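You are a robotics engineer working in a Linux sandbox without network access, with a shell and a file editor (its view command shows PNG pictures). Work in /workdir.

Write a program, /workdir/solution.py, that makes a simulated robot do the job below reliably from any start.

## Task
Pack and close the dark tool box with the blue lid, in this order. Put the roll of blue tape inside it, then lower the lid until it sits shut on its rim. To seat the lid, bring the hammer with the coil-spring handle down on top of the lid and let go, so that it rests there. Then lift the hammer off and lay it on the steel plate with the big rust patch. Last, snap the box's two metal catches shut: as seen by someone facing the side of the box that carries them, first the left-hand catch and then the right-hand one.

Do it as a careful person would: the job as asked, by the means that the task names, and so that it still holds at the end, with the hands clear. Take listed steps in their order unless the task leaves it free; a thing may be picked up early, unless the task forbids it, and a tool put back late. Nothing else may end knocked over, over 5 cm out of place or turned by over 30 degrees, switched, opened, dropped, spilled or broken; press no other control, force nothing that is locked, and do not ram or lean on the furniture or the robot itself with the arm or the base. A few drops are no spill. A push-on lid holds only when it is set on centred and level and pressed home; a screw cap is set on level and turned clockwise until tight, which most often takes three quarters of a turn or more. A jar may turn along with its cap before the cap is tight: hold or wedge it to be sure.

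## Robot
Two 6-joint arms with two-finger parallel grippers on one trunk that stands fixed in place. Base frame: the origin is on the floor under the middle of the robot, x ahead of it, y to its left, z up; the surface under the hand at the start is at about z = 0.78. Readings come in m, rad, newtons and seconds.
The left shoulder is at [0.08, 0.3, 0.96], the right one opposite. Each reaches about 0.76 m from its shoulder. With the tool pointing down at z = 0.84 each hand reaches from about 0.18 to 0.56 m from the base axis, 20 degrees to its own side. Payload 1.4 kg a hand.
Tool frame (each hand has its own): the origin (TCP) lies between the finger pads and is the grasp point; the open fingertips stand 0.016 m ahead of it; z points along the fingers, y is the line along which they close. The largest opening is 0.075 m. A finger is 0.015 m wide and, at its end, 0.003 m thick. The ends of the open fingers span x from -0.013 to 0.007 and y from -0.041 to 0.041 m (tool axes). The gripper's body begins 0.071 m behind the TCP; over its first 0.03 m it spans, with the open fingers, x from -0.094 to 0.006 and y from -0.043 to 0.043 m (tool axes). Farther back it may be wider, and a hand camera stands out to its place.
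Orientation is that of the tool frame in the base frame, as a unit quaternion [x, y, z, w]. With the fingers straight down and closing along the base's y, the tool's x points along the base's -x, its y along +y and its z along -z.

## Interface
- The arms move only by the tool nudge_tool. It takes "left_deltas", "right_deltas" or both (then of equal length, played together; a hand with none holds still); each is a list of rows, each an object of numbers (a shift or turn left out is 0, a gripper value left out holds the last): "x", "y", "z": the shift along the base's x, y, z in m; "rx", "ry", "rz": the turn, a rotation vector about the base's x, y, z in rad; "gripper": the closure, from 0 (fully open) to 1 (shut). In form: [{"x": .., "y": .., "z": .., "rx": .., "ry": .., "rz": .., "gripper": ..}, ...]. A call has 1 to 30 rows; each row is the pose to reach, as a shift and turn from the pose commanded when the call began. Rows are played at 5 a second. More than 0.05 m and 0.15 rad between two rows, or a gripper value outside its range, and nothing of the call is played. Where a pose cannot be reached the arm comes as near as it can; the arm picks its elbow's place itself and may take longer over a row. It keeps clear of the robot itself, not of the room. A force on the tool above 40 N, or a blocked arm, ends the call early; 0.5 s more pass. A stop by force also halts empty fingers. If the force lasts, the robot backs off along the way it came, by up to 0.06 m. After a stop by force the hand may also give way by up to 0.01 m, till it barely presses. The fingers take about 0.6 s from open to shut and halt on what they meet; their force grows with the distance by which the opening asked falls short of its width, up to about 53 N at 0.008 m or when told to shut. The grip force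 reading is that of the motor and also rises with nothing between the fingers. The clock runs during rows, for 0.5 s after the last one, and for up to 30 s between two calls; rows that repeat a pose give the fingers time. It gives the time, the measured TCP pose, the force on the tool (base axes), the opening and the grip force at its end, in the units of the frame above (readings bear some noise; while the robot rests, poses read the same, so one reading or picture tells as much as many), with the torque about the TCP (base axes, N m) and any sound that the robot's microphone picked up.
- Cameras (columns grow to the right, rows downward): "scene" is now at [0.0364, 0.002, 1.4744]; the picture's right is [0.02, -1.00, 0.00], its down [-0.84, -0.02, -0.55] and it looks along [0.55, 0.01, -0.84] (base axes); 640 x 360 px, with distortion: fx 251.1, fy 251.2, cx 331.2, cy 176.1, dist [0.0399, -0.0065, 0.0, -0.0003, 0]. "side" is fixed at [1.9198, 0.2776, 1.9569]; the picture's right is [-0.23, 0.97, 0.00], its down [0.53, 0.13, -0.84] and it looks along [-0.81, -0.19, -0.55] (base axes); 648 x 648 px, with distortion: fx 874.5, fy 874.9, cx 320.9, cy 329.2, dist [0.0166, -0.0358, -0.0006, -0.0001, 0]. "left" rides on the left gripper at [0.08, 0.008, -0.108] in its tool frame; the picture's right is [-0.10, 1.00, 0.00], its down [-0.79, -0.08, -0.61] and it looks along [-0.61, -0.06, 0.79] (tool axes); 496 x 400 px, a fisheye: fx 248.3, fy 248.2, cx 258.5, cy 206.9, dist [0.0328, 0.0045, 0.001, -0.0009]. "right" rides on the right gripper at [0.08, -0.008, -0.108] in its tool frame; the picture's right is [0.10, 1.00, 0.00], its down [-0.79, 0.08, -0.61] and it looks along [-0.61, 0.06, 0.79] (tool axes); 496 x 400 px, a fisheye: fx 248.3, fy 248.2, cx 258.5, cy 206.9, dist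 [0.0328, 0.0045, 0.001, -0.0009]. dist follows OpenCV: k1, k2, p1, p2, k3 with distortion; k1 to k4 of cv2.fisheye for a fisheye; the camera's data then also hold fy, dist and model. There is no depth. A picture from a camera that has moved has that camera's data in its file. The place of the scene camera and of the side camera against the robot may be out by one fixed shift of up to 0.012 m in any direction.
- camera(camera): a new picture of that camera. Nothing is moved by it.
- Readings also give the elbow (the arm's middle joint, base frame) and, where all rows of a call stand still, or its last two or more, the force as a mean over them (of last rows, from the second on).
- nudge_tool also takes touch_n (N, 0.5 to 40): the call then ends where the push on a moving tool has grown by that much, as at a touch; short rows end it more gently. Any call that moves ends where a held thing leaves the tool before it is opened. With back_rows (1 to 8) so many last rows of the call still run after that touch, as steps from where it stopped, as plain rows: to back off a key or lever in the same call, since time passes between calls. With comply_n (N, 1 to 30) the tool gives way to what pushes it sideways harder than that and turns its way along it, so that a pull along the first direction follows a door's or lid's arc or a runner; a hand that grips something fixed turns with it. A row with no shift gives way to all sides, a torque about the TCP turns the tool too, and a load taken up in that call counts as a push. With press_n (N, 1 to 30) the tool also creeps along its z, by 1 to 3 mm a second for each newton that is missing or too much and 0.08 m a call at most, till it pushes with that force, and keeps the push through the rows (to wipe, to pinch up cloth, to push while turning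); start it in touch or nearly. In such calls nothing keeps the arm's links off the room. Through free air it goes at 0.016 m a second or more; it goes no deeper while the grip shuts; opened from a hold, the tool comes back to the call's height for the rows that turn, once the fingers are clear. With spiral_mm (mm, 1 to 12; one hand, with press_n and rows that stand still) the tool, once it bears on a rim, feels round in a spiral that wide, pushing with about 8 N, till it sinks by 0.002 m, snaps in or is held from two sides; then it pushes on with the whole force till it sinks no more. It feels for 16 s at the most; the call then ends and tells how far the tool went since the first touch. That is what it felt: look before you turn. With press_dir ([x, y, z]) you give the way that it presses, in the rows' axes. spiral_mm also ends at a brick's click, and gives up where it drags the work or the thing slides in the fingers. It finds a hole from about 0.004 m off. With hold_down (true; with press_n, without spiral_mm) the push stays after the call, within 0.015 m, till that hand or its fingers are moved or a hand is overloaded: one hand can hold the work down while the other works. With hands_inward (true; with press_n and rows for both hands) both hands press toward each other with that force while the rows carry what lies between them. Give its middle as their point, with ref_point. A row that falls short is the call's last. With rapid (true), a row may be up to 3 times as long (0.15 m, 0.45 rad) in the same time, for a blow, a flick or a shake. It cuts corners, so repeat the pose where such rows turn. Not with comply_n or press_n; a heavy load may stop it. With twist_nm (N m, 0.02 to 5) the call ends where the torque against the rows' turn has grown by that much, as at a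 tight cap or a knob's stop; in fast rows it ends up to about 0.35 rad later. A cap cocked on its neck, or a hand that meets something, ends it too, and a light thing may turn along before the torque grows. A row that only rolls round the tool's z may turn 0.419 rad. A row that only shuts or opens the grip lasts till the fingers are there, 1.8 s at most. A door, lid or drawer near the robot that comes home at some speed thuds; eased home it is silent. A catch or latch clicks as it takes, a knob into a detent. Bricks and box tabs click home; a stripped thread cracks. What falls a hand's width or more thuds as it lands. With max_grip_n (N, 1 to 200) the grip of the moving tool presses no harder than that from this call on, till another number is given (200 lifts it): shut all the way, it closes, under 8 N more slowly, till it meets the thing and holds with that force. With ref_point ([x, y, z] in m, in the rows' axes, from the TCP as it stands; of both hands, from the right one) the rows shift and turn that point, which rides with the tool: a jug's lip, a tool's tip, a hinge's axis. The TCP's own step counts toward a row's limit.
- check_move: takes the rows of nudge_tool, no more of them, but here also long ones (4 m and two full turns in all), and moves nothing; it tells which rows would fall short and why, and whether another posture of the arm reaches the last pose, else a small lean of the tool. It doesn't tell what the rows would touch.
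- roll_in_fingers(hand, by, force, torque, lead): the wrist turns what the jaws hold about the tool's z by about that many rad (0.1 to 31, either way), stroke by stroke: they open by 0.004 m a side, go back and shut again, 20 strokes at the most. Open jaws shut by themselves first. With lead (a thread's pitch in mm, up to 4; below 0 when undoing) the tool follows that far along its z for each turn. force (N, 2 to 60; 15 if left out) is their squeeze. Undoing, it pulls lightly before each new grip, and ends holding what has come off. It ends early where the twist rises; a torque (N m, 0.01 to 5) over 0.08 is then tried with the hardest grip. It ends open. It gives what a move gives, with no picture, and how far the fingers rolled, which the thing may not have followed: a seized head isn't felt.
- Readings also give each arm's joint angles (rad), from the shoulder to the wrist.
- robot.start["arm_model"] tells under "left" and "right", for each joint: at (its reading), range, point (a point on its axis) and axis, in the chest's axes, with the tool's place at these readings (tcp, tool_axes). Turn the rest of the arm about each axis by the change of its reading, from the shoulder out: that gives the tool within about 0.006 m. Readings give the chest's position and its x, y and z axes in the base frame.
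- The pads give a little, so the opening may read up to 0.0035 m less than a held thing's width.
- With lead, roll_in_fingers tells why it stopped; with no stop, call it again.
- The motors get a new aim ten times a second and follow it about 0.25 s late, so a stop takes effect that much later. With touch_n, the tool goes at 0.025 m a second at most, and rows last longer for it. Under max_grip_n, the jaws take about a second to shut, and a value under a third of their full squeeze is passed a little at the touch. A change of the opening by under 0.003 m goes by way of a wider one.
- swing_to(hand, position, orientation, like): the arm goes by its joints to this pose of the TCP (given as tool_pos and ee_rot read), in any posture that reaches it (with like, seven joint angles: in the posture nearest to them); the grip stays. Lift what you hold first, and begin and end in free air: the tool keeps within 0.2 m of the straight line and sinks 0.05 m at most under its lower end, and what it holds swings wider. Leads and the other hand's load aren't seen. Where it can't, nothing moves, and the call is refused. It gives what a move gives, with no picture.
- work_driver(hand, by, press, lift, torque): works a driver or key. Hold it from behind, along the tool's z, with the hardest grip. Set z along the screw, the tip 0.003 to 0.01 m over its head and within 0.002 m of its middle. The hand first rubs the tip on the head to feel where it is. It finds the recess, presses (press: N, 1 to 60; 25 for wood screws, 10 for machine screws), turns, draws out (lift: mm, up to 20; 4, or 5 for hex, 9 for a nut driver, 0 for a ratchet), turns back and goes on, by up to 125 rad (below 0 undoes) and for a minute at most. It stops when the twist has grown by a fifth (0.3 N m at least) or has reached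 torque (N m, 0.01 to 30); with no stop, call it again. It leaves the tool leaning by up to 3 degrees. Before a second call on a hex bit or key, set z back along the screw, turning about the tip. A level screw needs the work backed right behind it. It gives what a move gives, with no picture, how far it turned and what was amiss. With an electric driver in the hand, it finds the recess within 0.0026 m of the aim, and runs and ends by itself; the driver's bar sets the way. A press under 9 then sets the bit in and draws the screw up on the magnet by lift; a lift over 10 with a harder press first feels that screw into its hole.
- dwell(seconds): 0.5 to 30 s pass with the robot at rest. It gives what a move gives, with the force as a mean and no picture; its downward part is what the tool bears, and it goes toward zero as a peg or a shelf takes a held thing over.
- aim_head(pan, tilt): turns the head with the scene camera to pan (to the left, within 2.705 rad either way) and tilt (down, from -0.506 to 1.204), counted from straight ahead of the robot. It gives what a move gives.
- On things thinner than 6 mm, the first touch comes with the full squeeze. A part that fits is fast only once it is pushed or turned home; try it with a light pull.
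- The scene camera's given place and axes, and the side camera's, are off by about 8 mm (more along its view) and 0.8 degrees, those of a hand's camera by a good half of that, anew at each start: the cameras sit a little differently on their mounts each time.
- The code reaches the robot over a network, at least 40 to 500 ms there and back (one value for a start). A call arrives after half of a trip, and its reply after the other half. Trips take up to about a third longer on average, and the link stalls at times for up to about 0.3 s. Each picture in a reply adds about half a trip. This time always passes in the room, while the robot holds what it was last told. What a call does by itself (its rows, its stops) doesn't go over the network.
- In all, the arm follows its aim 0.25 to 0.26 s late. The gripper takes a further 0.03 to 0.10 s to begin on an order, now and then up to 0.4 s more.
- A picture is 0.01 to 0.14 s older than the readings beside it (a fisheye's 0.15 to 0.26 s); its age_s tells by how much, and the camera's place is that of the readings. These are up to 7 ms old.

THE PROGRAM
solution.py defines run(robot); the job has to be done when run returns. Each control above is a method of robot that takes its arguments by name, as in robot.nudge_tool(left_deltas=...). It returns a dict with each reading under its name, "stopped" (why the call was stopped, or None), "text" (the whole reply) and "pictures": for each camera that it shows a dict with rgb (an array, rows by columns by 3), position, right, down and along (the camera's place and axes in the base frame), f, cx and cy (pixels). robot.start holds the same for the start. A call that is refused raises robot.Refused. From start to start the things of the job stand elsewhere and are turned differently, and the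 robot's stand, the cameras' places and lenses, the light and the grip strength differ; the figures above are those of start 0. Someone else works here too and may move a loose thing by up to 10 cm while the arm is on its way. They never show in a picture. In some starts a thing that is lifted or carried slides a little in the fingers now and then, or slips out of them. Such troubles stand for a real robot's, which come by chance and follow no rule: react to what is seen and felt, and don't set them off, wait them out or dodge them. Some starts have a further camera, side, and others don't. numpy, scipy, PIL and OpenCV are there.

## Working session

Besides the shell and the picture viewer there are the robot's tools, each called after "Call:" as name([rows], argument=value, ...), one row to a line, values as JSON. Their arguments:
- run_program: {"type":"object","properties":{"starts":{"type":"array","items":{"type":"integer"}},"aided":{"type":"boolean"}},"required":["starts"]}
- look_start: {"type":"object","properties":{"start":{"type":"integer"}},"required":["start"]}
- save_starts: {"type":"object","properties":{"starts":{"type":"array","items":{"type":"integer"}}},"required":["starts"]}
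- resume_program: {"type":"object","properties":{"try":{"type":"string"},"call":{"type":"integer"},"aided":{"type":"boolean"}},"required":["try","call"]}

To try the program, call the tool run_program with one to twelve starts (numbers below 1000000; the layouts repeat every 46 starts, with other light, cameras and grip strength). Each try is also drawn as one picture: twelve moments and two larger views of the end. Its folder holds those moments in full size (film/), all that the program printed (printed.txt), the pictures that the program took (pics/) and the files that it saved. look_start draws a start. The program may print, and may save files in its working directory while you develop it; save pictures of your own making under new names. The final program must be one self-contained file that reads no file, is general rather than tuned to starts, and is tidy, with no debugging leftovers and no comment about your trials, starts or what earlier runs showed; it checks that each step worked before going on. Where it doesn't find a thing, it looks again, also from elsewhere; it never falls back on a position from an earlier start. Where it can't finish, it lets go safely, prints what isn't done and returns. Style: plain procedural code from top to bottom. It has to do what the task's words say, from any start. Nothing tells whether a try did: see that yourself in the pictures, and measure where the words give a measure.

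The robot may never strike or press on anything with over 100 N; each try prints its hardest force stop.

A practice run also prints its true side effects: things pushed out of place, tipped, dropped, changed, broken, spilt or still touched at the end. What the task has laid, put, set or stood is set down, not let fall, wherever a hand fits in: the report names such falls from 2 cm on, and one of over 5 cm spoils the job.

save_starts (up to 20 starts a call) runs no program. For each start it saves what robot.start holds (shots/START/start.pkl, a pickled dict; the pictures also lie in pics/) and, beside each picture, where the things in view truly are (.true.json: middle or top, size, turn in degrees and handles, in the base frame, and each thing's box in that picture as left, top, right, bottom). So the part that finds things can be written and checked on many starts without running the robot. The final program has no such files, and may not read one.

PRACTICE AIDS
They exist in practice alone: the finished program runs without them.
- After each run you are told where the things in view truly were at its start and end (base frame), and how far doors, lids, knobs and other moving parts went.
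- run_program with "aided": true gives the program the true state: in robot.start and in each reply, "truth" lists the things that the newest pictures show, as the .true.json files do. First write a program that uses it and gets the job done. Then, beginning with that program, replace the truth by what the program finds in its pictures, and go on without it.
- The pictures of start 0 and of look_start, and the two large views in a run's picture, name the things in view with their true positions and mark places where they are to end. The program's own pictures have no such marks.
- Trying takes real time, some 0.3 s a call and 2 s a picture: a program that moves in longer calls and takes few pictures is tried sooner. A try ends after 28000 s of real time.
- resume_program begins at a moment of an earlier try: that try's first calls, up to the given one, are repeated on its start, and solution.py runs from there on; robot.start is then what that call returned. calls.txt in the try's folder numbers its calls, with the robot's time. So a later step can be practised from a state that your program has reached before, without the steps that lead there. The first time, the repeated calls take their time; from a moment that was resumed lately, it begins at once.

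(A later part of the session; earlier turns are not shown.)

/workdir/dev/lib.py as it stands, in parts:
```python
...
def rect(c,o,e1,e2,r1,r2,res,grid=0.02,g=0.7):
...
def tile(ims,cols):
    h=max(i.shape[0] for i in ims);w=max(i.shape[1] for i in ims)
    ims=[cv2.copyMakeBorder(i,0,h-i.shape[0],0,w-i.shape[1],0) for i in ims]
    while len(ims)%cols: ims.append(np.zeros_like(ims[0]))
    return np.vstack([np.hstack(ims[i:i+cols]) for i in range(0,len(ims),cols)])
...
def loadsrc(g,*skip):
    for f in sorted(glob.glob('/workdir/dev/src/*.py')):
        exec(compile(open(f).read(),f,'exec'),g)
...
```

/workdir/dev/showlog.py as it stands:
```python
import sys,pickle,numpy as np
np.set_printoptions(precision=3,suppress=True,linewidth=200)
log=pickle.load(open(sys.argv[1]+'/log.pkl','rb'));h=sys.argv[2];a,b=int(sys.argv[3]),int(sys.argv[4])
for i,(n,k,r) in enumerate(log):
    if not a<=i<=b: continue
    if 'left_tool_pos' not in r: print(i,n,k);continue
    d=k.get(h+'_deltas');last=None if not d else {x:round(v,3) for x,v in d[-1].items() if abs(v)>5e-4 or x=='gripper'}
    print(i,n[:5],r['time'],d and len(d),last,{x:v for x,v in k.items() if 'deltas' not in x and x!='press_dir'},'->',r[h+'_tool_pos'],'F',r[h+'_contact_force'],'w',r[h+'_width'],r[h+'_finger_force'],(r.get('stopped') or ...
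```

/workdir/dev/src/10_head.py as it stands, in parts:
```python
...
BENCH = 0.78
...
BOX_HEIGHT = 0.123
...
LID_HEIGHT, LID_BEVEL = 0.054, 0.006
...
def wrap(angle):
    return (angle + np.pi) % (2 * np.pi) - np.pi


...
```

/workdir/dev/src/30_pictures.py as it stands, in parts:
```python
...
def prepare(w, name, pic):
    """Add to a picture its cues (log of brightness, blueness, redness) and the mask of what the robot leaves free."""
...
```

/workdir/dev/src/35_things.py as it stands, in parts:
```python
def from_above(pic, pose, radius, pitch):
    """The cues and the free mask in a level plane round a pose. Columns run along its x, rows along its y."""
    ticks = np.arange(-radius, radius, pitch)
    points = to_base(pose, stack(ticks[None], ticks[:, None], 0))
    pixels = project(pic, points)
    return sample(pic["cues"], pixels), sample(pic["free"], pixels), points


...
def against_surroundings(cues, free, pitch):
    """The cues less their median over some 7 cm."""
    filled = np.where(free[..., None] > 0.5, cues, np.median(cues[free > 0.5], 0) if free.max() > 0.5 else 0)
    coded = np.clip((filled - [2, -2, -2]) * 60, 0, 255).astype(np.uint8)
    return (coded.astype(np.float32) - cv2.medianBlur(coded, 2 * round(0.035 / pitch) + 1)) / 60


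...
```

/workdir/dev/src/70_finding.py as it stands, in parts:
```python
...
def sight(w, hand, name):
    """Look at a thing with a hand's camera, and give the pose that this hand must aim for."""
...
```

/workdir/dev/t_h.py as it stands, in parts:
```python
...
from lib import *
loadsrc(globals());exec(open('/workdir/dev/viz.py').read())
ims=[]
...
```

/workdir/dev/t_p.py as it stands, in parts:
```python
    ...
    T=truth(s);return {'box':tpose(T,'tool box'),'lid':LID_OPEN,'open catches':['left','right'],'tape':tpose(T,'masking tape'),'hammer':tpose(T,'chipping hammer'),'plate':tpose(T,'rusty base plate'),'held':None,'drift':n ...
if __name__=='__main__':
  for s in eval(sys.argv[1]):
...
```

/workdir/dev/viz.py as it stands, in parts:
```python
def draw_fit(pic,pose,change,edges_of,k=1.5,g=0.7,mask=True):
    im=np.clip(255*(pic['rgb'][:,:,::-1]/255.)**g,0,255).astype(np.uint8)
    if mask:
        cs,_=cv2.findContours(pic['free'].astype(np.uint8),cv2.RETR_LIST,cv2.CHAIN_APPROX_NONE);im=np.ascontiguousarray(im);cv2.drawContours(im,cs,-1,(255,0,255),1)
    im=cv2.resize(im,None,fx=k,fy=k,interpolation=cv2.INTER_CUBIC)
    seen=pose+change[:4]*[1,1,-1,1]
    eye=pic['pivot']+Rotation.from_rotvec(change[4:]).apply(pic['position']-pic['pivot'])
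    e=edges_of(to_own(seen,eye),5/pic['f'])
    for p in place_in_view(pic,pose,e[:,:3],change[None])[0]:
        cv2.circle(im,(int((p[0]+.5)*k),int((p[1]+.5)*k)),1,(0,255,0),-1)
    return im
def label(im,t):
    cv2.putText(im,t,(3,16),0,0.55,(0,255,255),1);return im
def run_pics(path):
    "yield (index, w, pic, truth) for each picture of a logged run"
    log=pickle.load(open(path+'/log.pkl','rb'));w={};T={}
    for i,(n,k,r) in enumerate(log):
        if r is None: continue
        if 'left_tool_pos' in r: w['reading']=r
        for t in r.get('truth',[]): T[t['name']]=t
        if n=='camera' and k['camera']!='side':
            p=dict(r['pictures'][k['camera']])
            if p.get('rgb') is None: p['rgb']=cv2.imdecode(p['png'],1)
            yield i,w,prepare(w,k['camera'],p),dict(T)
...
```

Call:
run_program(starts=[20,6], aided=true)

```text
start 20: the program ran to its end; ended at 285 s after 120 calls; force stops 0; side effects: none; picture: runs/010_start20/film.png
truly, at the start (base frame, m): masking tape middle [0.338, 0.1, 0.792], turned 90.0 degrees; tool box middle [0.546, -0.07, 0.841], turned 180.0 degrees; tool box lid middle [0.546, -0.245, 0.998], turned to 105.0 degrees (shut 0.0, open 105.0); chipping hammer middle [0.462, 0.261, 0.794], turned -10.0 degrees; rusty base plate middle [0.475, -0.308, 0.784], turned 175.0 degrees; left tool box catch middle [0.658, 0.06, 0.879], turned to 90.0 degrees (shut 0.0, open 90.0); right tool box catch middle [0.434, 0.06, 0.879], turned to 90.0 degrees (shut 0.0, open 90.0); small bolt middle [0.474, 0.55, 0.784], turned 90.0 degrees; fine grinding disc middle [0.598, 0.47, 0.789], turned 120.0 degrees; small bolt middle [0.514, 0.55, 0.784], turned 90.0 degrees; tube offcut middle [0.695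, -0.55, 0.792], turned -170.0 degrees; socket switch middle [0.374, 0.695, 0.834], turned to 10.0 degrees (shut -10.0, open 10.0); fibre sanding disc middle [0.618, 0.631, 0.782], turned 120.0 degrees; fibre sanding disc middle [0.609, 0.641, 0.784], turned 160.0 degrees; vice jaw middle [0.298, -0.81, 0.85], slid to -0.0 (shut 0.0, open 0.08); wire brush middle [0.75, 0.5, 0.8], turned 90.0 degrees
truly, at the end (base frame, m): masking tape middle [0.526, -0.088, 0.796], turned 40.0 degrees; tool box middle [0.546, -0.07, 0.841], turned -180.0 degrees; tool box lid middle [0.546, -0.068, 0.947], turned to -0.0 degrees (shut 0.0, open 105.0); chipping hammer middle [0.505, -0.314, 0.801], turned 175.0 degrees; rusty base plate middle [0.475, -0.308, 0.784], turned 175.0 degrees; left tool box catch middle [0.658, 0.044, 0.901], turned to 0.0 degrees (shut 0.0, open 90.0); right tool box catch middle [0.434, 0.044, 0.901], turned to 0.1 degrees (shut 0.0, open 90.0); socket switch middle [0.374, 0.695, 0.834], turned to 10.0 degrees (shut -10.0, open 10.0); small bolt middle [0.474, 0.55, 0.784], turned 90.0 degrees; vice jaw middle [0.298, -0.81, 0.85], slid to -0.0 (shut 0.0, open 0.08); grinder plug middle [0.375, 0.78, 0.842], turned 90.0 degrees; vice screw bar middle [0.223, -0.81, 0.826], turned to -0.0 degrees (shut 0.0, open 200.0); small bolt middle [0.514, 0.55, 0.784], turned 90.0 degrees; fine grinding disc middle [0.598, 0.47, 0.789], turned 120.0 degrees
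truly, parts that move: tool box lid turns from 0 (shut) to 105 (open) degrees: 105 at the start, -0 to 105 on the way, -0 at the end; left tool box catch turns from 0 (shut) to 90 (open) degrees: 90 at the start, -0 to 90 on the way, 0 at the end; right tool box catch turns from 0 (shut) to 90 (open) degrees: 90 at the start, 0.1 to 90 on the way, 0.1 at the end; socket switch turns from -10 (shut) to 10 (open) degrees: 10 at the start, 10 to 10 on the way, 10 at the end; vice jaw slides from 0 (shut) to 80 (open) mm: -0 at the start, -0 to -0 on the way, -0 at the end; vice screw bar turns from 0 (shut) to 200 (open) degrees: -0 at the start, -0 to -0 on the way, -0 at the end
7.1]
   #45 t107 find_box [0.91] err [ 2 -1  0  1] lid 0.00
Done: shut the lid
   #46 t107 find_box [0.91] err [ 1 -2  0  1] lid 0.00
   #47 t107 find hammer [0.98, 0.42] err [-6 -9  0 -2] 
   plan_seating 5s 0.70 left hold [ 0.031 -0.001  0.018] [ 0.468  0.227 -0.854] place [-0.126  0.043  0.177  4.319]
   #50 t127 sight left hammer [0.91] err [ 5 -5 -6 -1] 
   #52 t130 sight left hammer [0.85] err [ 4  0 -3  0] 
   #54 t135 press 3 moved [ -0.   1. -11.] z 0.8059 F [-1.9, 0.1, 5.8]
   #56 t138 press 3 moved [ 0.  0. -0.] z 0.8035 F [-2.6, -0.9, 6.4]
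   #57 t139 shut left 0.0082
   #60 nudge_tool None {'left hand out of reach, approached as far as the arm can': "row 13 (row 13: the arm can't take that pose from this posture; short by 0.009 m and 0.035 rad)"}
   #61 t148 sight left box [0.74] err [ 5 -6  8  0] lid 0.00
   #63 t155 press 7 moved [ -0.  -0. -16.] z 0.9847 F [3.9, -3.0, 3.6]
   #65 nudge_tool None {'left hand out of reach, approached as far as the arm can': 'row 6 (row 6: joint 4 at its end (1 is at the shoulder); short by 0.004 m and 0.0 rad)'}
   #66 t158 sight left hammer [0.8] err [  2 -23   3  -1] 
     (truth used)
Done: rest the hammer on the lid
   #68 t165 find_box [0.92] err [2 0 0 1] lid 0.00
   #71 t176 find hammer [0.7, 0.61, 0.66, 0.71] err [-29 -54   0   3] 
     (truth used)
   #74 t186 find plate [0.9] err [-1  1  0 -3] 
   plan_laying 2s 0.12 right hold [ 0.039 -0.     0.017] [-0.371  0.048 -0.927] place [-0.036 -0.001  0.008  0.037]
   #77 t196 sight right hammer [0.83] err [-2 11  2  2] 
   #79 t198 sight right hammer [0.77] err [-2 10  4  3] 
   #81 t204 press 3 moved [ -1.  -0. -21.] z 0.9791 F [4.7, 2.5, 5.1]
   #83 t207 press 3 moved [ 0. -0. -0.] z 0.9782 F [0.0, 0.4, 3.3]
   #84 t208 shut right 0.0084
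   #87 t215 sight right plate [0.95] err [-1 -2  3  0] 
   #90 t223 press 7 moved [  6.  -1. -24.] z 0.8054 F [-0.7, 1.1, 5.4]
   #94 t227 sight right hammer [0.89] err [ 8  5 10  3] 
Done: lay the hammer on the plate
   plan_catch 1s 0.16 [ 0.     0.    -1.195  0.26   1.545  0.004 -0.007 -0.004]
   #96 t234 shut left 0.0012
   #98 t241 sight left box [0.8] err [ -1 -10   8   0] lid 0.00
   #105 nudge_tool None {'heard': 'click'}
Done: snap the left catch
   plan_catch 1s 0.13 [ 0.    -0.    -1.34   0.352 -1.571 -0.    -0.     0.   ]
   #109 t260 shut left 0.0012
   #111 t268 sight left box [0.74] err [-1 -5 -3  0] lid 0.00
   #117 nudge_tool None {'heard': 'click'}
Done: snap the right catch
Done: draw the hands clear

start 6: the program ran to its end; ended at 327 s after 142 calls; force stops 0; side effects: none; picture: runs/010_start6/film.png
truly, at the start (base frame, m): masking tape middle [0.313, 0.175, 0.792], turned 90.0 degrees; tool box middle [0.496, -0.048, 0.841], turned -176.0 degrees; tool box lid middle [0.507, -0.222, 0.998], turned to 105.0 degrees (shut 0.0, open 105.0); chipping hammer middle [0.47, 0.301, 0.794], turned -180.0 degrees; rusty base plate middle [0.407, -0.282, 0.784], turned -11.0 degrees; left tool box catch middle [0.6, 0.088, 0.879], turned to 90.0 degrees (shut 0.0, open 90.0); right tool box catch middle [0.376, 0.074, 0.879], turned to 90.0 degrees (shut 0.0, open 90.0); fine grinding disc middle [0.498, 0.47, 0.789], turned 120.0 degrees; tube offcut middle [0.51, -0.57, 0.792], turned 110.0 degrees; small bolt middle [0.374, 0.55, 0.784], turned 90.0 degrees; small bolt middle [0.414, 0.55, 0.784], turned 90.0 degrees; tube offcut middle [0.55, -0.635, 0.792], turned 150.0 degrees; wire brush middle [0.65, 0.5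, 0.8], turned 90.0 degrees; fibre sanding disc middle [0.518, 0.631, 0.782], turned 120.0 degrees; fibre sanding disc middle [0.509, 0.641, 0.784], turned 160.0 degrees; flat file middle [0.73, 0.508, 0.789], turned 90.0 degrees
truly, at the end (base frame, m): masking tape middle [0.507, -0.081, 0.796], turned 36.0 degrees; tool box middle [0.504, -0.062, 0.841], turned -173.0 degrees; tool box lid middle [0.503, -0.06, 0.947], turned to -0.0 degrees (shut 0.0, open 105.0); chipping hammer middle [0.445, -0.285, 0.8], turned 178.0 degrees; rusty base plate middle [0.407, -0.282, 0.784], turned -11.0 degrees; left tool box catch middle [0.6, 0.065, 0.901], turned to 0.0 degrees (shut 0.0, open 90.0); right tool box catch middle [0.378, 0.036, 0.901], turned to 0.0 degrees (shut 0.0, open 90.0); socket switch middle [0.274, 0.695, 0.834], turned to 10.0 degrees (shut -10.0, open 10.0); small bolt middle [0.374, 0.55, 0.784], turned 90.0 degrees; grinder plug middle [0.275, 0.78, 0.842], turned 90.0 degrees; small bolt middle [0.414, 0.55, 0.784], turned 90.0 degrees; vice jaw middle [0.198, -0.81, 0.85], slid to -0.0 (shut 0.0, open 0.08); vice screw bar middle [0.123, -0.81, 0.826], turned to -0.0 degrees (shut 0.0, open 200.0); fine grinding disc middle [0.498, 0.47, 0.789], turned 120.0 degrees; tube offcut middle [0.51, -0.57, 0.792], turned 110.0 degrees; fibre sanding disc middle [0.509, 0.641, 0.784], turned 160.0 degrees
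truly, parts that move: tool box lid turns from 0 (shut) to 105 (open) degrees: 105 at the start, -0 to 105 on the way, -0 at the end; left tool box catch turns from 0 (shut) to 90 (open) degrees: 90 at the start, -0 to 90 on the way, 0 at the end; right tool box catch turns from 0 (shut) to 90 (open) degrees: 90 at the start, -0 to 90 on the way, 0 at the end; socket switch turns from -10 (shut) to 10 (open) degrees: 10 at the start, 10 to 10 on the way, 10 at the end; vice jaw slides from 0 (shut) to 80 (open) mm: -0 at the start, -0 to -0 on the way, -0 at the end; vice screw bar turns from 0 (shut) to 200 (open) degrees: -0 at the start, -0 to -0 on the way, -0 at the end; spindle lock button slides from 0 (shut) to 4 (open) mm: -0 at the start, -0 to -0 on the way, -0 at the end
 0.9760 F [3.2, 2.9, 8.0]
   #45 t99 find_box [0.96] err [9 4 0 0] lid 0.00
Done: shut the lid
   #46 t99 find_box [0.97] err [8 5 0 0] lid 0.00
   #47 t99 find hammer [1.0, 0.44] err [-5  6  0  2] 
   plan_seating 5s 0.28 left hold [ 0.039 -0.     0.017] [-0.486  0.078 -0.87 ] place [-0.045  0.069  0.177  3.271]
   #50 t118 sight left hammer [0.92] err [ 6  3 -6  0] 
   #52 t120 sight left hammer [0.61] err [ 20   1 -10  -1] 
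   #55 t126 press 3 moved [  4.  -1. -16.] z 0.7927 F [-1.7, 1.3, 5.3]
   #57 t129 press 3 moved [ 0.  0. -0.] z 0.7913 F [-1.5, 1.0, 7.6]
   #58 t130 shut left 0.0086
   #62 t138 sight left box [0.64] err [24  5 -4 -1] lid 0.00
     (truth used)
   #65 t145 press 7 moved [  2.  -3. -22.] z 0.9754 F [4.3, -3.8, 4.4]
   #68 t149 sight left hammer [0.56] err [64 32  3  0] 
     (truth used)
Done: rest the hammer on the lid
   #70 t153 find_box [0.93] err [8 4 0 0] lid 0.00
   #84 t216 find hammer [0.59, 0.5, 0.55, 0.55, 0.58, 0.44, 0.62, 0.65, 0.52, 0.42, 0.58, 0.52, 0.77, 0.54] err [ 312  404 -177   74] 
     (truth used)
   #87 t226 find plate [0.93] err [-2  9  0  4] 
   plan_laying 2s 0.11 right hold [0.039 0.    0.017] [-0.41  -0.014 -0.912] place [-0.036 -0.005  0.008  0.131]
   #90 t233 sight right hammer [0.74] err [18 11 -8 -1] 
   #92 t236 sight right hammer [0.66] err [ 22  13 -10  -1] 
     (truth used)
   #95 t242 press 3 moved [ -0.  -0. -17.] z 0.9775 F [3.7, 4.7, 4.7]
   #97 t244 press 3 moved [-0.  0. -0.] z 0.9771 F [2.8, 3.0, 4.3]
   #98 t246 shut right 0.0083
   #102 t253 sight right plate [1.0] err [-1  6  1  1] 
   #104 t259 press 7 moved [  5.   0. -30.] z 0.8075 F [-1.9, 0.2, 2.7]
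   #107 t262 sight right hammer [0.9] err [12  9 11 -2] 
Done: lay the hammer on the plate
   plan_catch 1s 0.14 [ 0.    -0.    -1.229  0.318 -1.571  0.     0.    -0.   ]
   #109 t268 shut left 0.0
   #111 t272 sight left box [0.81] err [ 14 -11 -11  -2] lid 0.00
   #117 nudge_tool None {'heard': 'click'}
Done: snap the left catch
   plan_catch 1s 0.13 [ 0.    -0.    -1.34   0.352 -1.571  0.     0.     0.   ]
   #120 t286 shut left 0.0
   #122 t290 sight left box [0.7] err [  6 -14 -10   0] lid 0.00
Trouble, trying to snap the right catch: the right catch hasn't taken
   plan_catch 1s 0.13 [ 0.     0.    -1.34   0.352 -1.571  0.     0.     0.   ]
   #131 t307 shut left 0.0001
   #133 t311 sight left box [0.7] err [  4 -17  -9  -3] lid 0.00
   #139 nudge_tool None {'heard': 'click'}
Done: snap the right catch
Done: draw the hands clear
```

```bash
cd /workdir && head -32 runs/010_start20/printed.txt; echo; head -32 runs/010_start6/printed.txt; python3 dev/showlog.py runs/010_start6 left 108 141
cat > dev/viz2.py <<'E'
import sys; sys.path.insert(0,'/workdir/dev')
from lib import *
loadsrc(globals());exec(open('/workdir/dev/viz.py').read())
np.set_printoptions(precision=3,suppress=True,linewidth=200)
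NAMES={'tape':'masking tape','hammer':'chipping hammer','plate':'rusty base plate','box':'tool box'}
def looks(path):
    "yield (index, doing, w, raw picture, truth) for each look of a logged run"
    log=pickle.load(open(path+'/log.pkl','rb'));notes={i:(d,s) for i,d,s in pickle.load(open(path+'/notes.pkl','rb'))};T={};reading=None
    for i,(n,k,r) in enumerate(log):
        if 'left_tool_pos' in r: reading=r
        for t in r.get('truth',[]): T[t['name']]=t
        if i in notes:
            d,s=notes[i];w=dict(s,reading=reading);p=dict(r['pictures'][k['camera']]);p['rgb']=cv2.imdecode(p['png'],1);p['name']=k['camera']
            yield i,d,w,p,dict(T)
def true_of(T,name):
    t=T.get(NAMES[name])
    if t is None: return None
    if name=='box': return np.array([*t['centre'][:2],BENCH,wrap(np.radians(t['yaw']+180))])
    return np.array([*t['centre'][:2],BENCH+(BOX_HEIGHT+LID_HEIGHT if t['centre'][2]>0.94 else 0),0 if name=='tape' else np.radians(t['yaw'])])
def err_of(T,name,pose):
    t=true_of(T,name)
    if t is None: return np.zeros(4,int)
    e=pose-t;per=np.pi if name=='plate' else 2*np.pi;e[3]=0 if name=='tape' else (e[3]+per/2)%per-per/2
    return np.round(e*[1000,1000,1000,57.3]).astype(int)
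_fe=fit_edges;last={}
def fit_edges(pic,pose,edges_of,*a,**k):
    r=_fe(pic,pose,edges_of,*a,**k);last.update(pic=pic,pose=pose,edges_of=edges_of,r=r);return r
def replay(w,p,name):
    global look
    look=lambda w,n:prepare(w,n,p)
    try: return sight(dict(w),p['name'],name)
    except Unfinished: return None
if __name__=='__main__':
    ims=[];want=sys.argv[1].split(',')
    for path in sys.argv[2:]:
        for i,d,w,p,T in looks(path):
            if d and d[0]=='sight' and (d[1] in want or str(i) in want):
                replay(w,p,d[1]);r=last['r']
                ims.append(label(draw_fit(last['pic'],last['pose'],r[2],last['edges_of'],1.0),'%s #%d %.2f %s'%(path.split('/')[-1],i,r[1],err_of(T,d[1],r[0]))))
    cv2.imwrite('/workdir/dev/m0.png',tile(ims,4))
E
python3 dev/viz2.py hammer runs/010_start20 runs/010_start6
```

```text
   #1 t0 find_box [0.93] err [4 2 0 0] lid 1.83
   #4 t8 find_box [0.92] err [4 3 0 0] lid 1.83
   #6 t13 sight left box [0.84] err [ 6 -4  0  0] lid 1.83
Done: find the tool box
   #8 t18 find_box [0.92] err [ 6 -4  0  0] lid 1.83
   #9 t18 find tape [0.96, 0.24] err [-2 -8  0  0] 
   plan_tape 3s 0.37 right hold [-0.04   0.024  0.017] [ 0.215  0.359 -0.908] place [-0.022 -0.017  0.004 -1.022]
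   #12 t30 sight right tape [1.0] err [-2  2  3  0] 
   #14 t33 sight right tape [1.0] err [-1  3  3  0] 
   #16 t39 press 3 moved [  0.   1. -23.] z 0.7982 F [-0.4, -0.5, 3.4]
   #18 t41 press 3 moved [-0.  0. -0.] z 0.7983 F [-1.0, -1.2, 5.9]
   #19 t42 shut right 0.0183
   #22 nudge_tool None {'right hand out of reach, approached as far as the arm can': "row 10 (row 10: the arm can't take that pose from this posture; short by 0.032 m and 0.105 rad)"}
   #23 t50 sight right box [0.98] err [-1 -1  1  1] lid 1.83
   #25 t58 press 7 moved [  0.   0. -23.] z 0.8102 F [4.1, 2.9, 7.3]
   #28 t62 sight right tape [1.0] err [-1  0  7  0] 
Done: put the tape in the box
   #30 t69 find_box [0.92] err [ 6 -4  0  0] lid 1.83
   plan_lid 1s 0.13 [-0.045  0.579 -0.227 -0.001  0.024]
   #33 t77 sight right box [0.61] err [ 2  1 -4  1] lid 1.83
   #37 t87 shut right 0.0226
   #39 nudge_tool None {'heard': 'thud'}
   #40 t98 press 5 moved [ 0.  0. -1.] z 0.9767 F [4.6, 1.6, 7.1]
   #45 t107 find_box [0.91] err [ 2 -1  0  1] lid 0.00
Done: shut the lid
   #46 t107 find_box [0.91] err [ 1 -2  0  1] lid 0.00
   #47 t107 find hammer [0.98, 0.42] err [-6 -9  0 -2] 
   plan_seating 5s 0.70 left hold [ 0.031 -0.001  0.018] [ 0.468  0.227 -0.854] place [-0.126  0.043  0.177  4.319]
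   #50 t127 sight left hammer [0.91] err [ 5 -5 -6 -1] 
   #52 t130 sight left hammer [0.85] err [ 4  0 -3  0] 
   #54 t135 press 3 moved [ -0.   1. -11.] z 0.8059 F [-1.9, 0.1, 5.8]
   #56 t138 press 3 moved [ 0.  0. -0.] z 0.8035 F [-2.6, -0.9, 6.4]

   #1 t0 find_box [0.93] err [ 0 17  0  0] lid 1.83
   #4 t7 find_box [0.91] err [ 0 18  0  0] lid 1.83
   #6 t11 sight left box [0.88] err [13  2 -8  0] lid 1.83
Done: find the tool box
   #8 t16 find_box [0.92] err [13  2  0  0] lid 1.83
   #9 t16 find tape [1.0, 0.18] err [ 2 -5  0  0] 
   plan_tape 2s 0.36 right hold [-0.045  0.014  0.017] [ 0.124  0.396 -0.91 ] place [-0.021 -0.02   0.004 -1.266]
   #12 t28 sight right tape [1.0] err [-5  3  7  0] 
   #14 t30 sight right tape [1.0] err [-6  5  7  0] 
   #16 t35 press 3 moved [  0.   1. -23.] z 0.8040 F [0.6, 0.1, 4.7]
   #18 t37 press 3 moved [ 0.  0. -0.] z 0.8033 F [-0.1, -0.5, 6.0]
   #19 t38 shut right 0.0185
   #23 t46 sight right box [0.99] err [16 -2  2 -1] lid 1.83
   #25 t53 press 7 moved [  3.   2. -30.] z 0.8024 F [0.2, 1.0, 4.7]
   #29 t58 sight right tape [1.0] err [0 3 7 0] 
Done: put the tape in the box
   #31 t65 find_box [0.92] err [13  2  0  1] lid 1.83
   plan_lid 1s 0.13 [-0.028  0.592 -0.23  -0.002  0.016]
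   #34 t72 sight right box [0.67] err [11 -3  1  1] lid 1.83
   #38 t82 shut right 0.0223
   #40 nudge_tool None {'heard': 'thud'}
   #41 t92 press 5 moved [ 0.  0. -0.] z 0.9760 F [3.2, 2.9, 8.0]
   #45 t99 find_box [0.96] err [9 4 0 0] lid 0.00
Done: shut the lid
   #46 t99 find_box [0.97] err [8 5 0 0] lid 0.00
   #47 t99 find hammer [1.0, 0.44] err [-5  6  0  2] 
   plan_seating 5s 0.28 left hold [ 0.039 -0.     0.017] [-0.486  0.078 -0.87 ] place [-0.045  0.069  0.177  3.271]
   #50 t118 sight left hammer [0.92] err [ 6  3 -6  0] 
   #52 t120 sight left hammer [0.61] err [ 20   1 -10  -1] 
   #55 t126 press 3 moved [  4.  -1. -16.] z 0.7927 F [-1.7, 1.3, 5.3]
   #57 t129 press 3 moved [ 0.  0. -0.] z 0.7913 F [-1.5, 1.0, 7.6]
   #58 t130 shut left 0.0086
108 nudge 265.5 None None {} -> [0.2176, 0.5196, 1.0162] F [1.4, 0.9, 0.7] w 0.0271 0.1  
109 nudge 268.2 1 {'gripper': 1.0} {'max_grip_n': 20} -> [0.2178, 0.519, 1.0162] F [0.0, 1.5, 0.5] w 0.0 19.2  
110 nudge 272.3 17 {'x': 0.361, 'y': -0.364, 'z': -0.14, 'rx': -1.223, 'ry': -0.5, 'rz': -0.746} {} -> [0.5792, 0.1552, 0.8818] F [-8.8, -1.5, 1.8] w 0.0 19.8  
111 camera {'camera': 'left'}
112 nudge 274.9 6 {'x': 0.023, 'y': -0.049, 'z': -0.026, 'rx': -0.005, 'ry': 0.01, 'rz': -0.039} {} -> [0.6, 0.1064, 0.8556] F [-11.2, -0.5, 4.1] w 0.0 19.1  
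113 nudge 276.5 5 {'x': 0.011, 'y': -0.022, 'z': -0.008, 'rx': 0.003, 'ry': -0.002, 'rz': 0.005} {} -> [0.6104, 0.0847, 0.8469] F [-10.4, 1.4, 2.5] w 0.0 19.3  
114 nudge 278.1 5 {'y': 0.012, 'z': 0.02, 'rx': 0.003, 'ry': -0.006, 'rz': 0.007} {} -> [0.6112, 0.0924, 0.854] F [10.7, -0.1, -4.1] w 0.0 19.5  
115 nudge 279.7 5 {'x': -0.001, 'y': 0.004, 'z': 0.03, 'ry': -0.019, 'rz': -0.004} {} -> [0.6089, 0.097, 0.8793] F [2.3, -1.3, -2.6] w 0.0 19.7  
116 nudge 281.2 4 {'x': 0.002, 'y': -0.006, 'z': 0.016, 'rx': -0.01, 'ry': -0.012, 'rz': -0.006} {} -> [0.6095, 0.0938, 0.89] F [8.7, 1.0, -4.4] w 0.0 19.1  
117 nudge 282.6 4 {'x': 0.002, 'y': -0.012, 'z': 0.013, 'rx': -0.004, 'ry': -0.008, 'rz': -0.002} {} -> [0.6112, 0.0852, 0.9053] F [0.8, 1.6, -3.9] w 0.0 18.7  click
118 nudge 284.4 6 {'x': -0.019, 'y': 0.066, 'z': 0.014, 'rx': 0.003, 'ry': 0.007} {} -> [0.5971, 0.1446, 0.9303] F [5.7, -0.2, -1.0] w 0.0 19.4  
119 camera {'camera': 'left'}
120 nudge 286.4 1 {'gripper': 1.0} {'max_grip_n': 20} -> [0.5971, 0.1447, 0.9302] F [6.8, -0.3, -1.7] w 0.0 19.3  
121 nudge 289.6 8 {'x': -0.224, 'y': -0.015, 'z': -0.051, 'rx': 0.04, 'ry': 0.038, 'rz': -0.114} {} -> [0.3727, 0.1312, 0.8829] F [4.9, 1.5, -2.8] w 0.0 19.6  
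122 camera {'camera': 'left'}
123 nudge 292.0 5 {'x': 0.001, 'y': -0.036, 'z': -0.026, 'rx': -0.004, 'ry': -0.011, 'rz': 0.005} {} -> [0.3776, 0.0989, 0.8754] F [-1.0, 6.4, 7.0] w 0.0 18.9  
124 nudge 293.8 6 {'x': 0.003, 'y': -0.027, 'z': -0.027, 'rx': 0.041, 'ry': 0.05, 'rz': 0.016} {} -> [0.3783, 0.065, 0.8736] F [-2.0, 5.0, 11.3] w 0.0 18.6  
125 nudge 295.6 6 {'x': -0.012, 'y': 0.077, 'z': -0.008, 'rx': 0.078, 'ry': 0.05, 'rz': 0.064} {} -> [0.3596, 0.1418, 0.8299] F [-2.7, -0.4, 0.9] w 0.0 19.2  
126 nudge 297.1 4 {'x': 0.006, 'z': 0.036, 'rx': -0.092, 'ry': -0.087, 'rz': -0.055} {} -> [0.3674, 0.1442, 0.8572] F [-0.3, -1.5, -2.5] w 0.0 19.6  
127 camera {'camera': 'left'}
128 nudge 298.3 1 {'gripper': 0.467} {'max_grip_n': 200} -> [0.3679, 0.1442, 0.8582] F [1.0, -1.5, -3.0] w 0.0399 0.1  
129 nudge 299.9 5 {'x': -0.009, 'y': 0.027, 'z': 0.04, 'ry': 0.003, 'rz': -0.002} {} -> [0.3575, 0.1712, 0.8966] F [-0.3, -0.8, -2.6] w 0.0399 0.1  
130 nudge 303.6 15 {'x': -0.142, 'y': 0.346, 'z': 0.124, 'rx': 1.226, 'ry': 0.372, 'rz': 0.822} {} -> [0.2182, 0.5158, 1.0203] F [-0.6, -3.2, -4.0] w 0.0399 0.0  
131 nudge 307.3 1 {'gripper': 1.0} {'max_grip_n': 20} -> [0.2183, 0.5162, 1.0213] F [0.6, 0.3, -1.6] w 0.0001 33.2  
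132 nudge 311.2 16 {'x': 0.146, 'y': -0.39, 'z': -0.142, 'rx': -1.234, 'ry': -0.378, 'rz': -0.829} {} -> [0.3662, 0.13, 0.8846] F [-3.4, -0.2, 1.8] w 0.0001 33.3  
133 camera {'camera': 'left'}
134 nudge 313.8 6 {'x': 0.009, 'y': -0.055, 'z': -0.027, 'rx': -0.012, 'ry': 0.011, 'rz': 0.005} {} -> [0.371, 0.0741, 0.8584] F [-1.5, 0.9, 2.6] w 0.0001 33.8  
135 nudge 315.4 5 {'x': 0.011, 'y': -0.021, 'z': -0.009, 'rx': 0.006, 'ry': -0.011, 'rz': 0.012} {} -> [0.3818, 0.0529, 0.8486] F [-2.5, 2.0, 1.8] w 0.0001 33.0  
136 nudge 317.0 5 {'x': -0.001, 'y': 0.013, 'z': 0.02, 'rx': -0.004, 'ry': -0.002, 'rz': 0.002} {} -> [0.3847, 0.0624, 0.8656] F [2.3, -1.0, -2.8] w 0.0001 33.0  
137 nudge 318.6 5 {'x': -0.004, 'y': 0.003, 'z': 0.02, 'ry': -0.003, 'rz': -0.007} {} -> [0.3813, 0.0672, 0.8842] F [2.1, -1.9, -2.3] w 0.0001 33.4  
138 nudge 320.1 4 {'y': -0.008, 'z': 0.013, 'rx': -0.002, 'ry': -0.002, 'rz': -0.002} {} -> [0.3783, 0.0621, 0.8962] F [-2.5, 2.1, -1.7] w 0.0001 33.3  
139 nudge 321.5 4 {'x': 0.004, 'y': -0.012, 'z': 0.009, 'rx': -0.002, 'rz': -0.002} {} -> [0.3806, 0.0506, 0.9036] F [-0.3, 1.9, -2.7] w 0.0001 32.9  click
140 nudge 323.3 6 {'x': -0.014, 'y': 0.07, 'z': 0.019, 'rx': 0.005, 'ry': -0.004, 'rz': 0.009} {} -> [0.3705, 0.1161, 0.927] F [1.8, -2.2, -3.0] w 0.0001 33.6  
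141 camera {'camera': 'left'}
```

View /workdir/dev/m0.png

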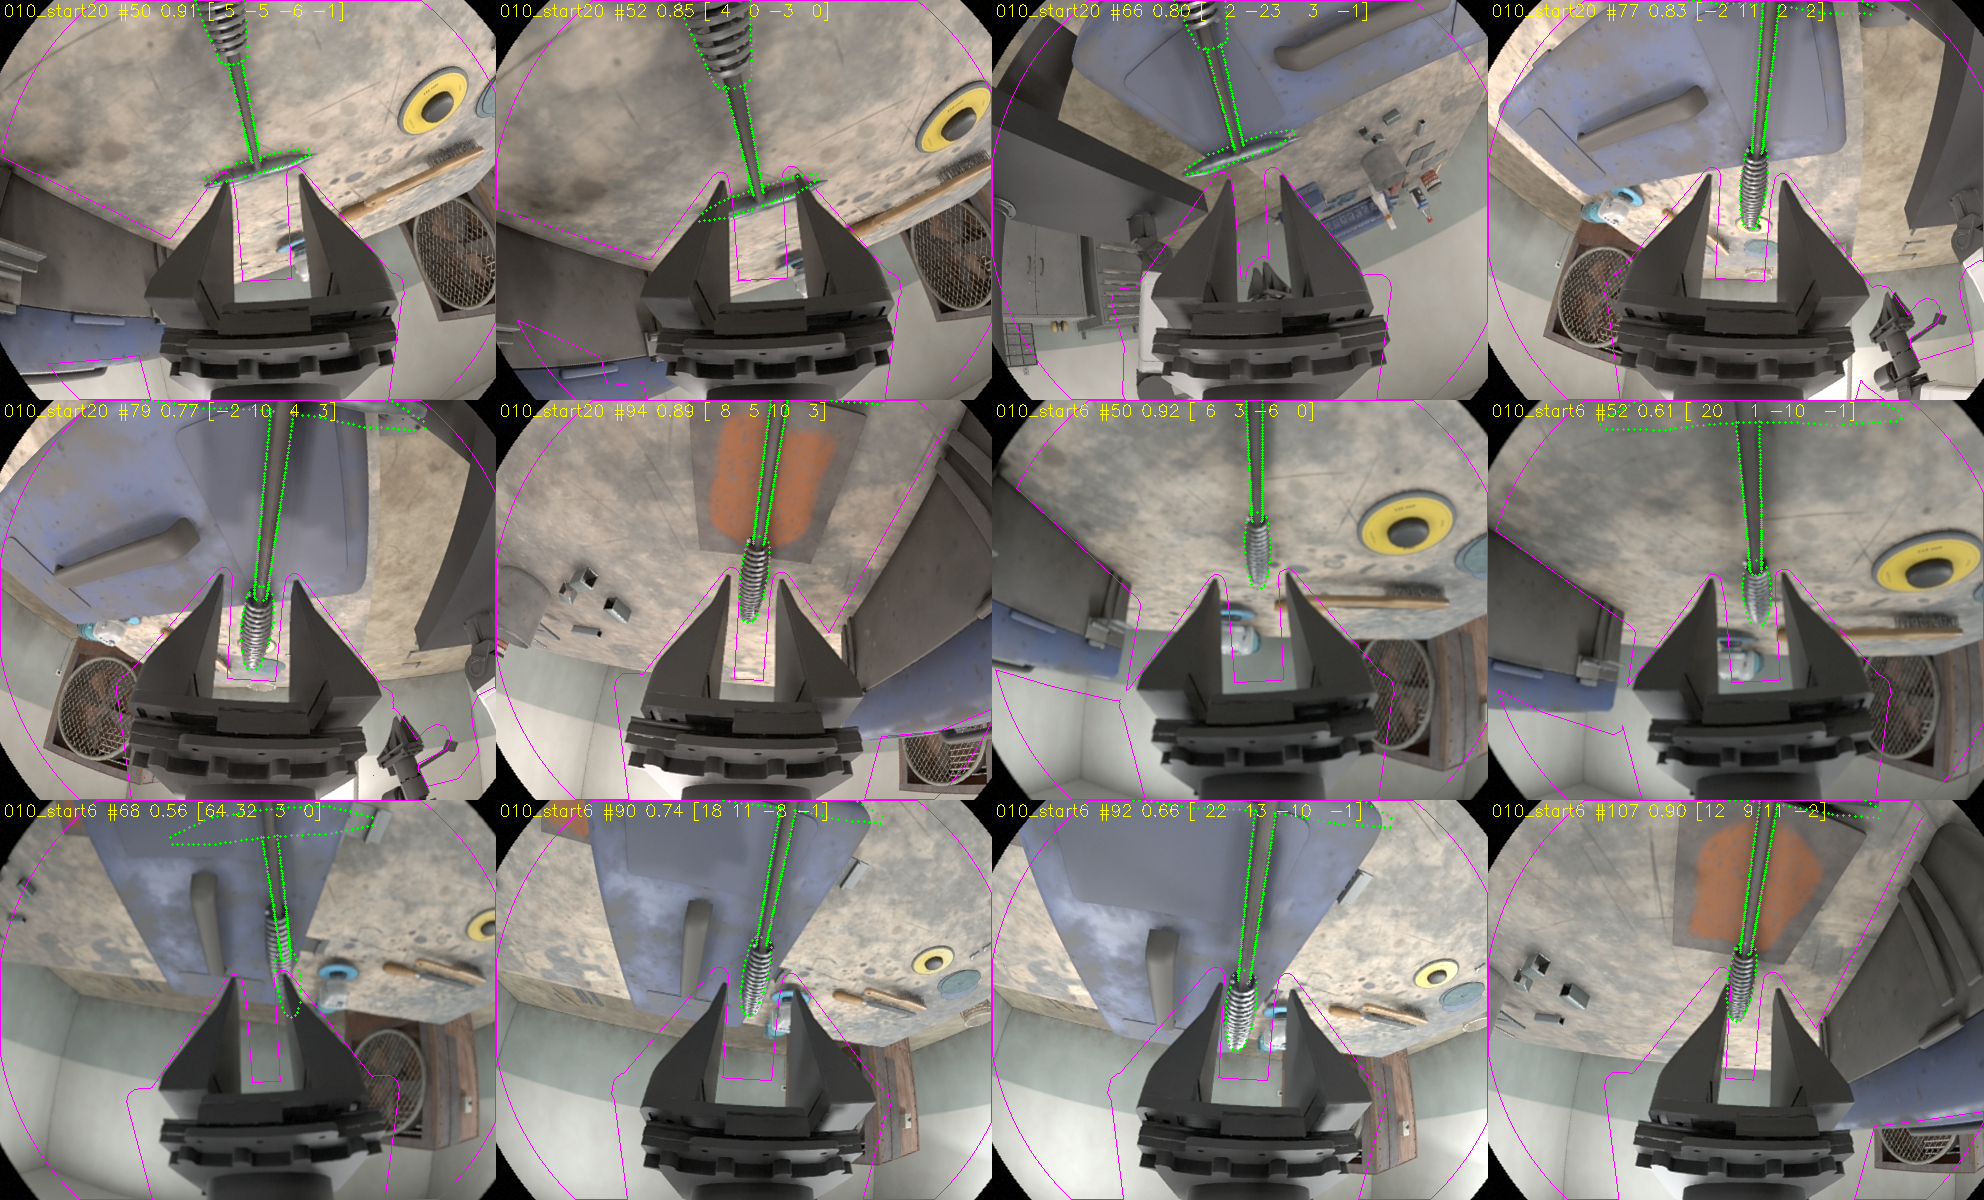

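```bash
cd /workdir && python3 dev/showlog.py runs/010_start20 right 19 28; python3 - <<'E'
import sys;sys.path.insert(0,'dev')
from viz2 import *
ims=[]
for path,ids in (('runs/010_start20',(69,)),('runs/010_start6',(71,))):
  for i,d,w,p,T in looks(path):
    if i in ids:
        pic=prepare(w,p['name'],p);o=w['box'][:3]+[0,0,0.189]
        ims.append(rect(pic,o,-Y,X,(-0.25,0.25),(-0.33,0.25),0.0013,grid=0))
        cues,free,_=from_above(pic,np.r_[o,-np.pi/2],0.29,0.003)
        a=against_surroundings(cues,free,0.003)
        for im in (a[...,0]*150+128,cues[...,1]*250+128):
            ims.append(cv2.cvtColor(cv2.resize(np.clip(im[::-1],0,255).astype(np.uint8),(446,446)),cv2.COLOR_GRAY2BGR))
cv2.imwrite('dev/m0.png',tile(ims,3))
log=pickle.load(open('runs/010_start20/log.pkl','rb'))
for i in (21,22): print(log[i][2]['right_joint angles'])
print(log[22][2]['text'][:600])
E
```

```text
19 nudge 42.5 1 {'gripper': 1.0} {'max_grip_n': 200} -> [0.2967, 0.1301, 0.7985] F [-1.5, -1.0, 5.4] w 0.0183 57.8  
20 nudge 44.7 7 {'y': -0.003, 'z': 0.091, 'rx': -0.005, 'ry': 0.003, 'rz': -0.011} {} -> [0.2912, 0.1187, 0.8592] F [-0.5, -1.0, -4.4] w 0.018 57.6  
21 nudge 46.3 4 {'x': 0.005, 'y': 0.009, 'z': 0.03, 'rx': 0.046, 'ry': -0.028, 'rz': -0.004} {} -> [0.2972, 0.1277, 0.8902] F [-0.4, -1.1, -3.3] w 0.0179 58.3  
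22 nudge 50.4 11 {'x': 0.23, 'y': -0.172, 'z': 0.068, 'rx': 0.002, 'ry': -0.001, 'rz': -1.015} {} -> [0.5093, 0.0012, 0.9772] F [-2.1, -0.4, -0.1] w 0.0171 58.2  
23 camera {'camera': 'right'}
24 nudge 54.0 10 {'x': 0.013, 'y': -0.043, 'z': -0.15, 'rx': -0.019, 'ry': 0.061, 'rz': -0.137} {} -> [0.523, -0.041, 0.8328] F [-0.5, 0.4, 1.4] w 0.0171 57.8  
25 nudge 57.8 15 {} {'press_n': 7} -> [0.5234, -0.041, 0.8102] F [4.1, 2.9, 7.3] w 0.0171 58.1  
26 nudge 59.4 1 {'gripper': 0.52} {'max_grip_n': 200} -> [0.5209, -0.0414, 0.8107] F [-2.5, -1.2, 0.1] w 0.0361 0.0  
27 nudge 62.2 10 {'x': 0.001, 'z': 0.149, 'rx': 0.005, 'rz': -0.003} {} -> [0.5247, -0.0426, 0.9477] F [-13.3, -8.8, -5.1] w 0.0361 0.1  
28 camera {'camera': 'right'}
[1.066, 0.653, 0.0, 1.328, 0.731, 1.587, 0.033]
[0.62, 1.042, 0.0, 0.284, 1.36, 1.766, 0.408]
time: 50.4
left_tool_pos: [0.2181, 0.5167, 1.0216]
left_ee_rot: [-0.448, 0.865, 0.107, 0.198]
left_contact_force: [2.5, -0.3, 0.6]
left_wrist_torque: [0.0, 0.01, 0.02]
left_width: 0.0752
left_finger_force: 0.0
left_joint angles: [-0.934, -0.253, 0.0, 1.899, 1.042, 1.587, 0.017]
left_elbow: [0.035, 0.2616, 1.2168]
right_tool_pos: [0.5093, 0.0012, 0.9772]
right_ee_rot: [-0.08, 0.966, 0.027, 0.243]
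right_contact_force: [-2.1, -0.4, -0.1]
right_wrist_torque: [0.07, 0.01, 0.05]
right_width: 0.0171
right_finger_force: 58.2
right_joint angles: [0.62, 1.042, 0.0, 0.284, 1.36, 1.766, 0.408]
right_elbow
```

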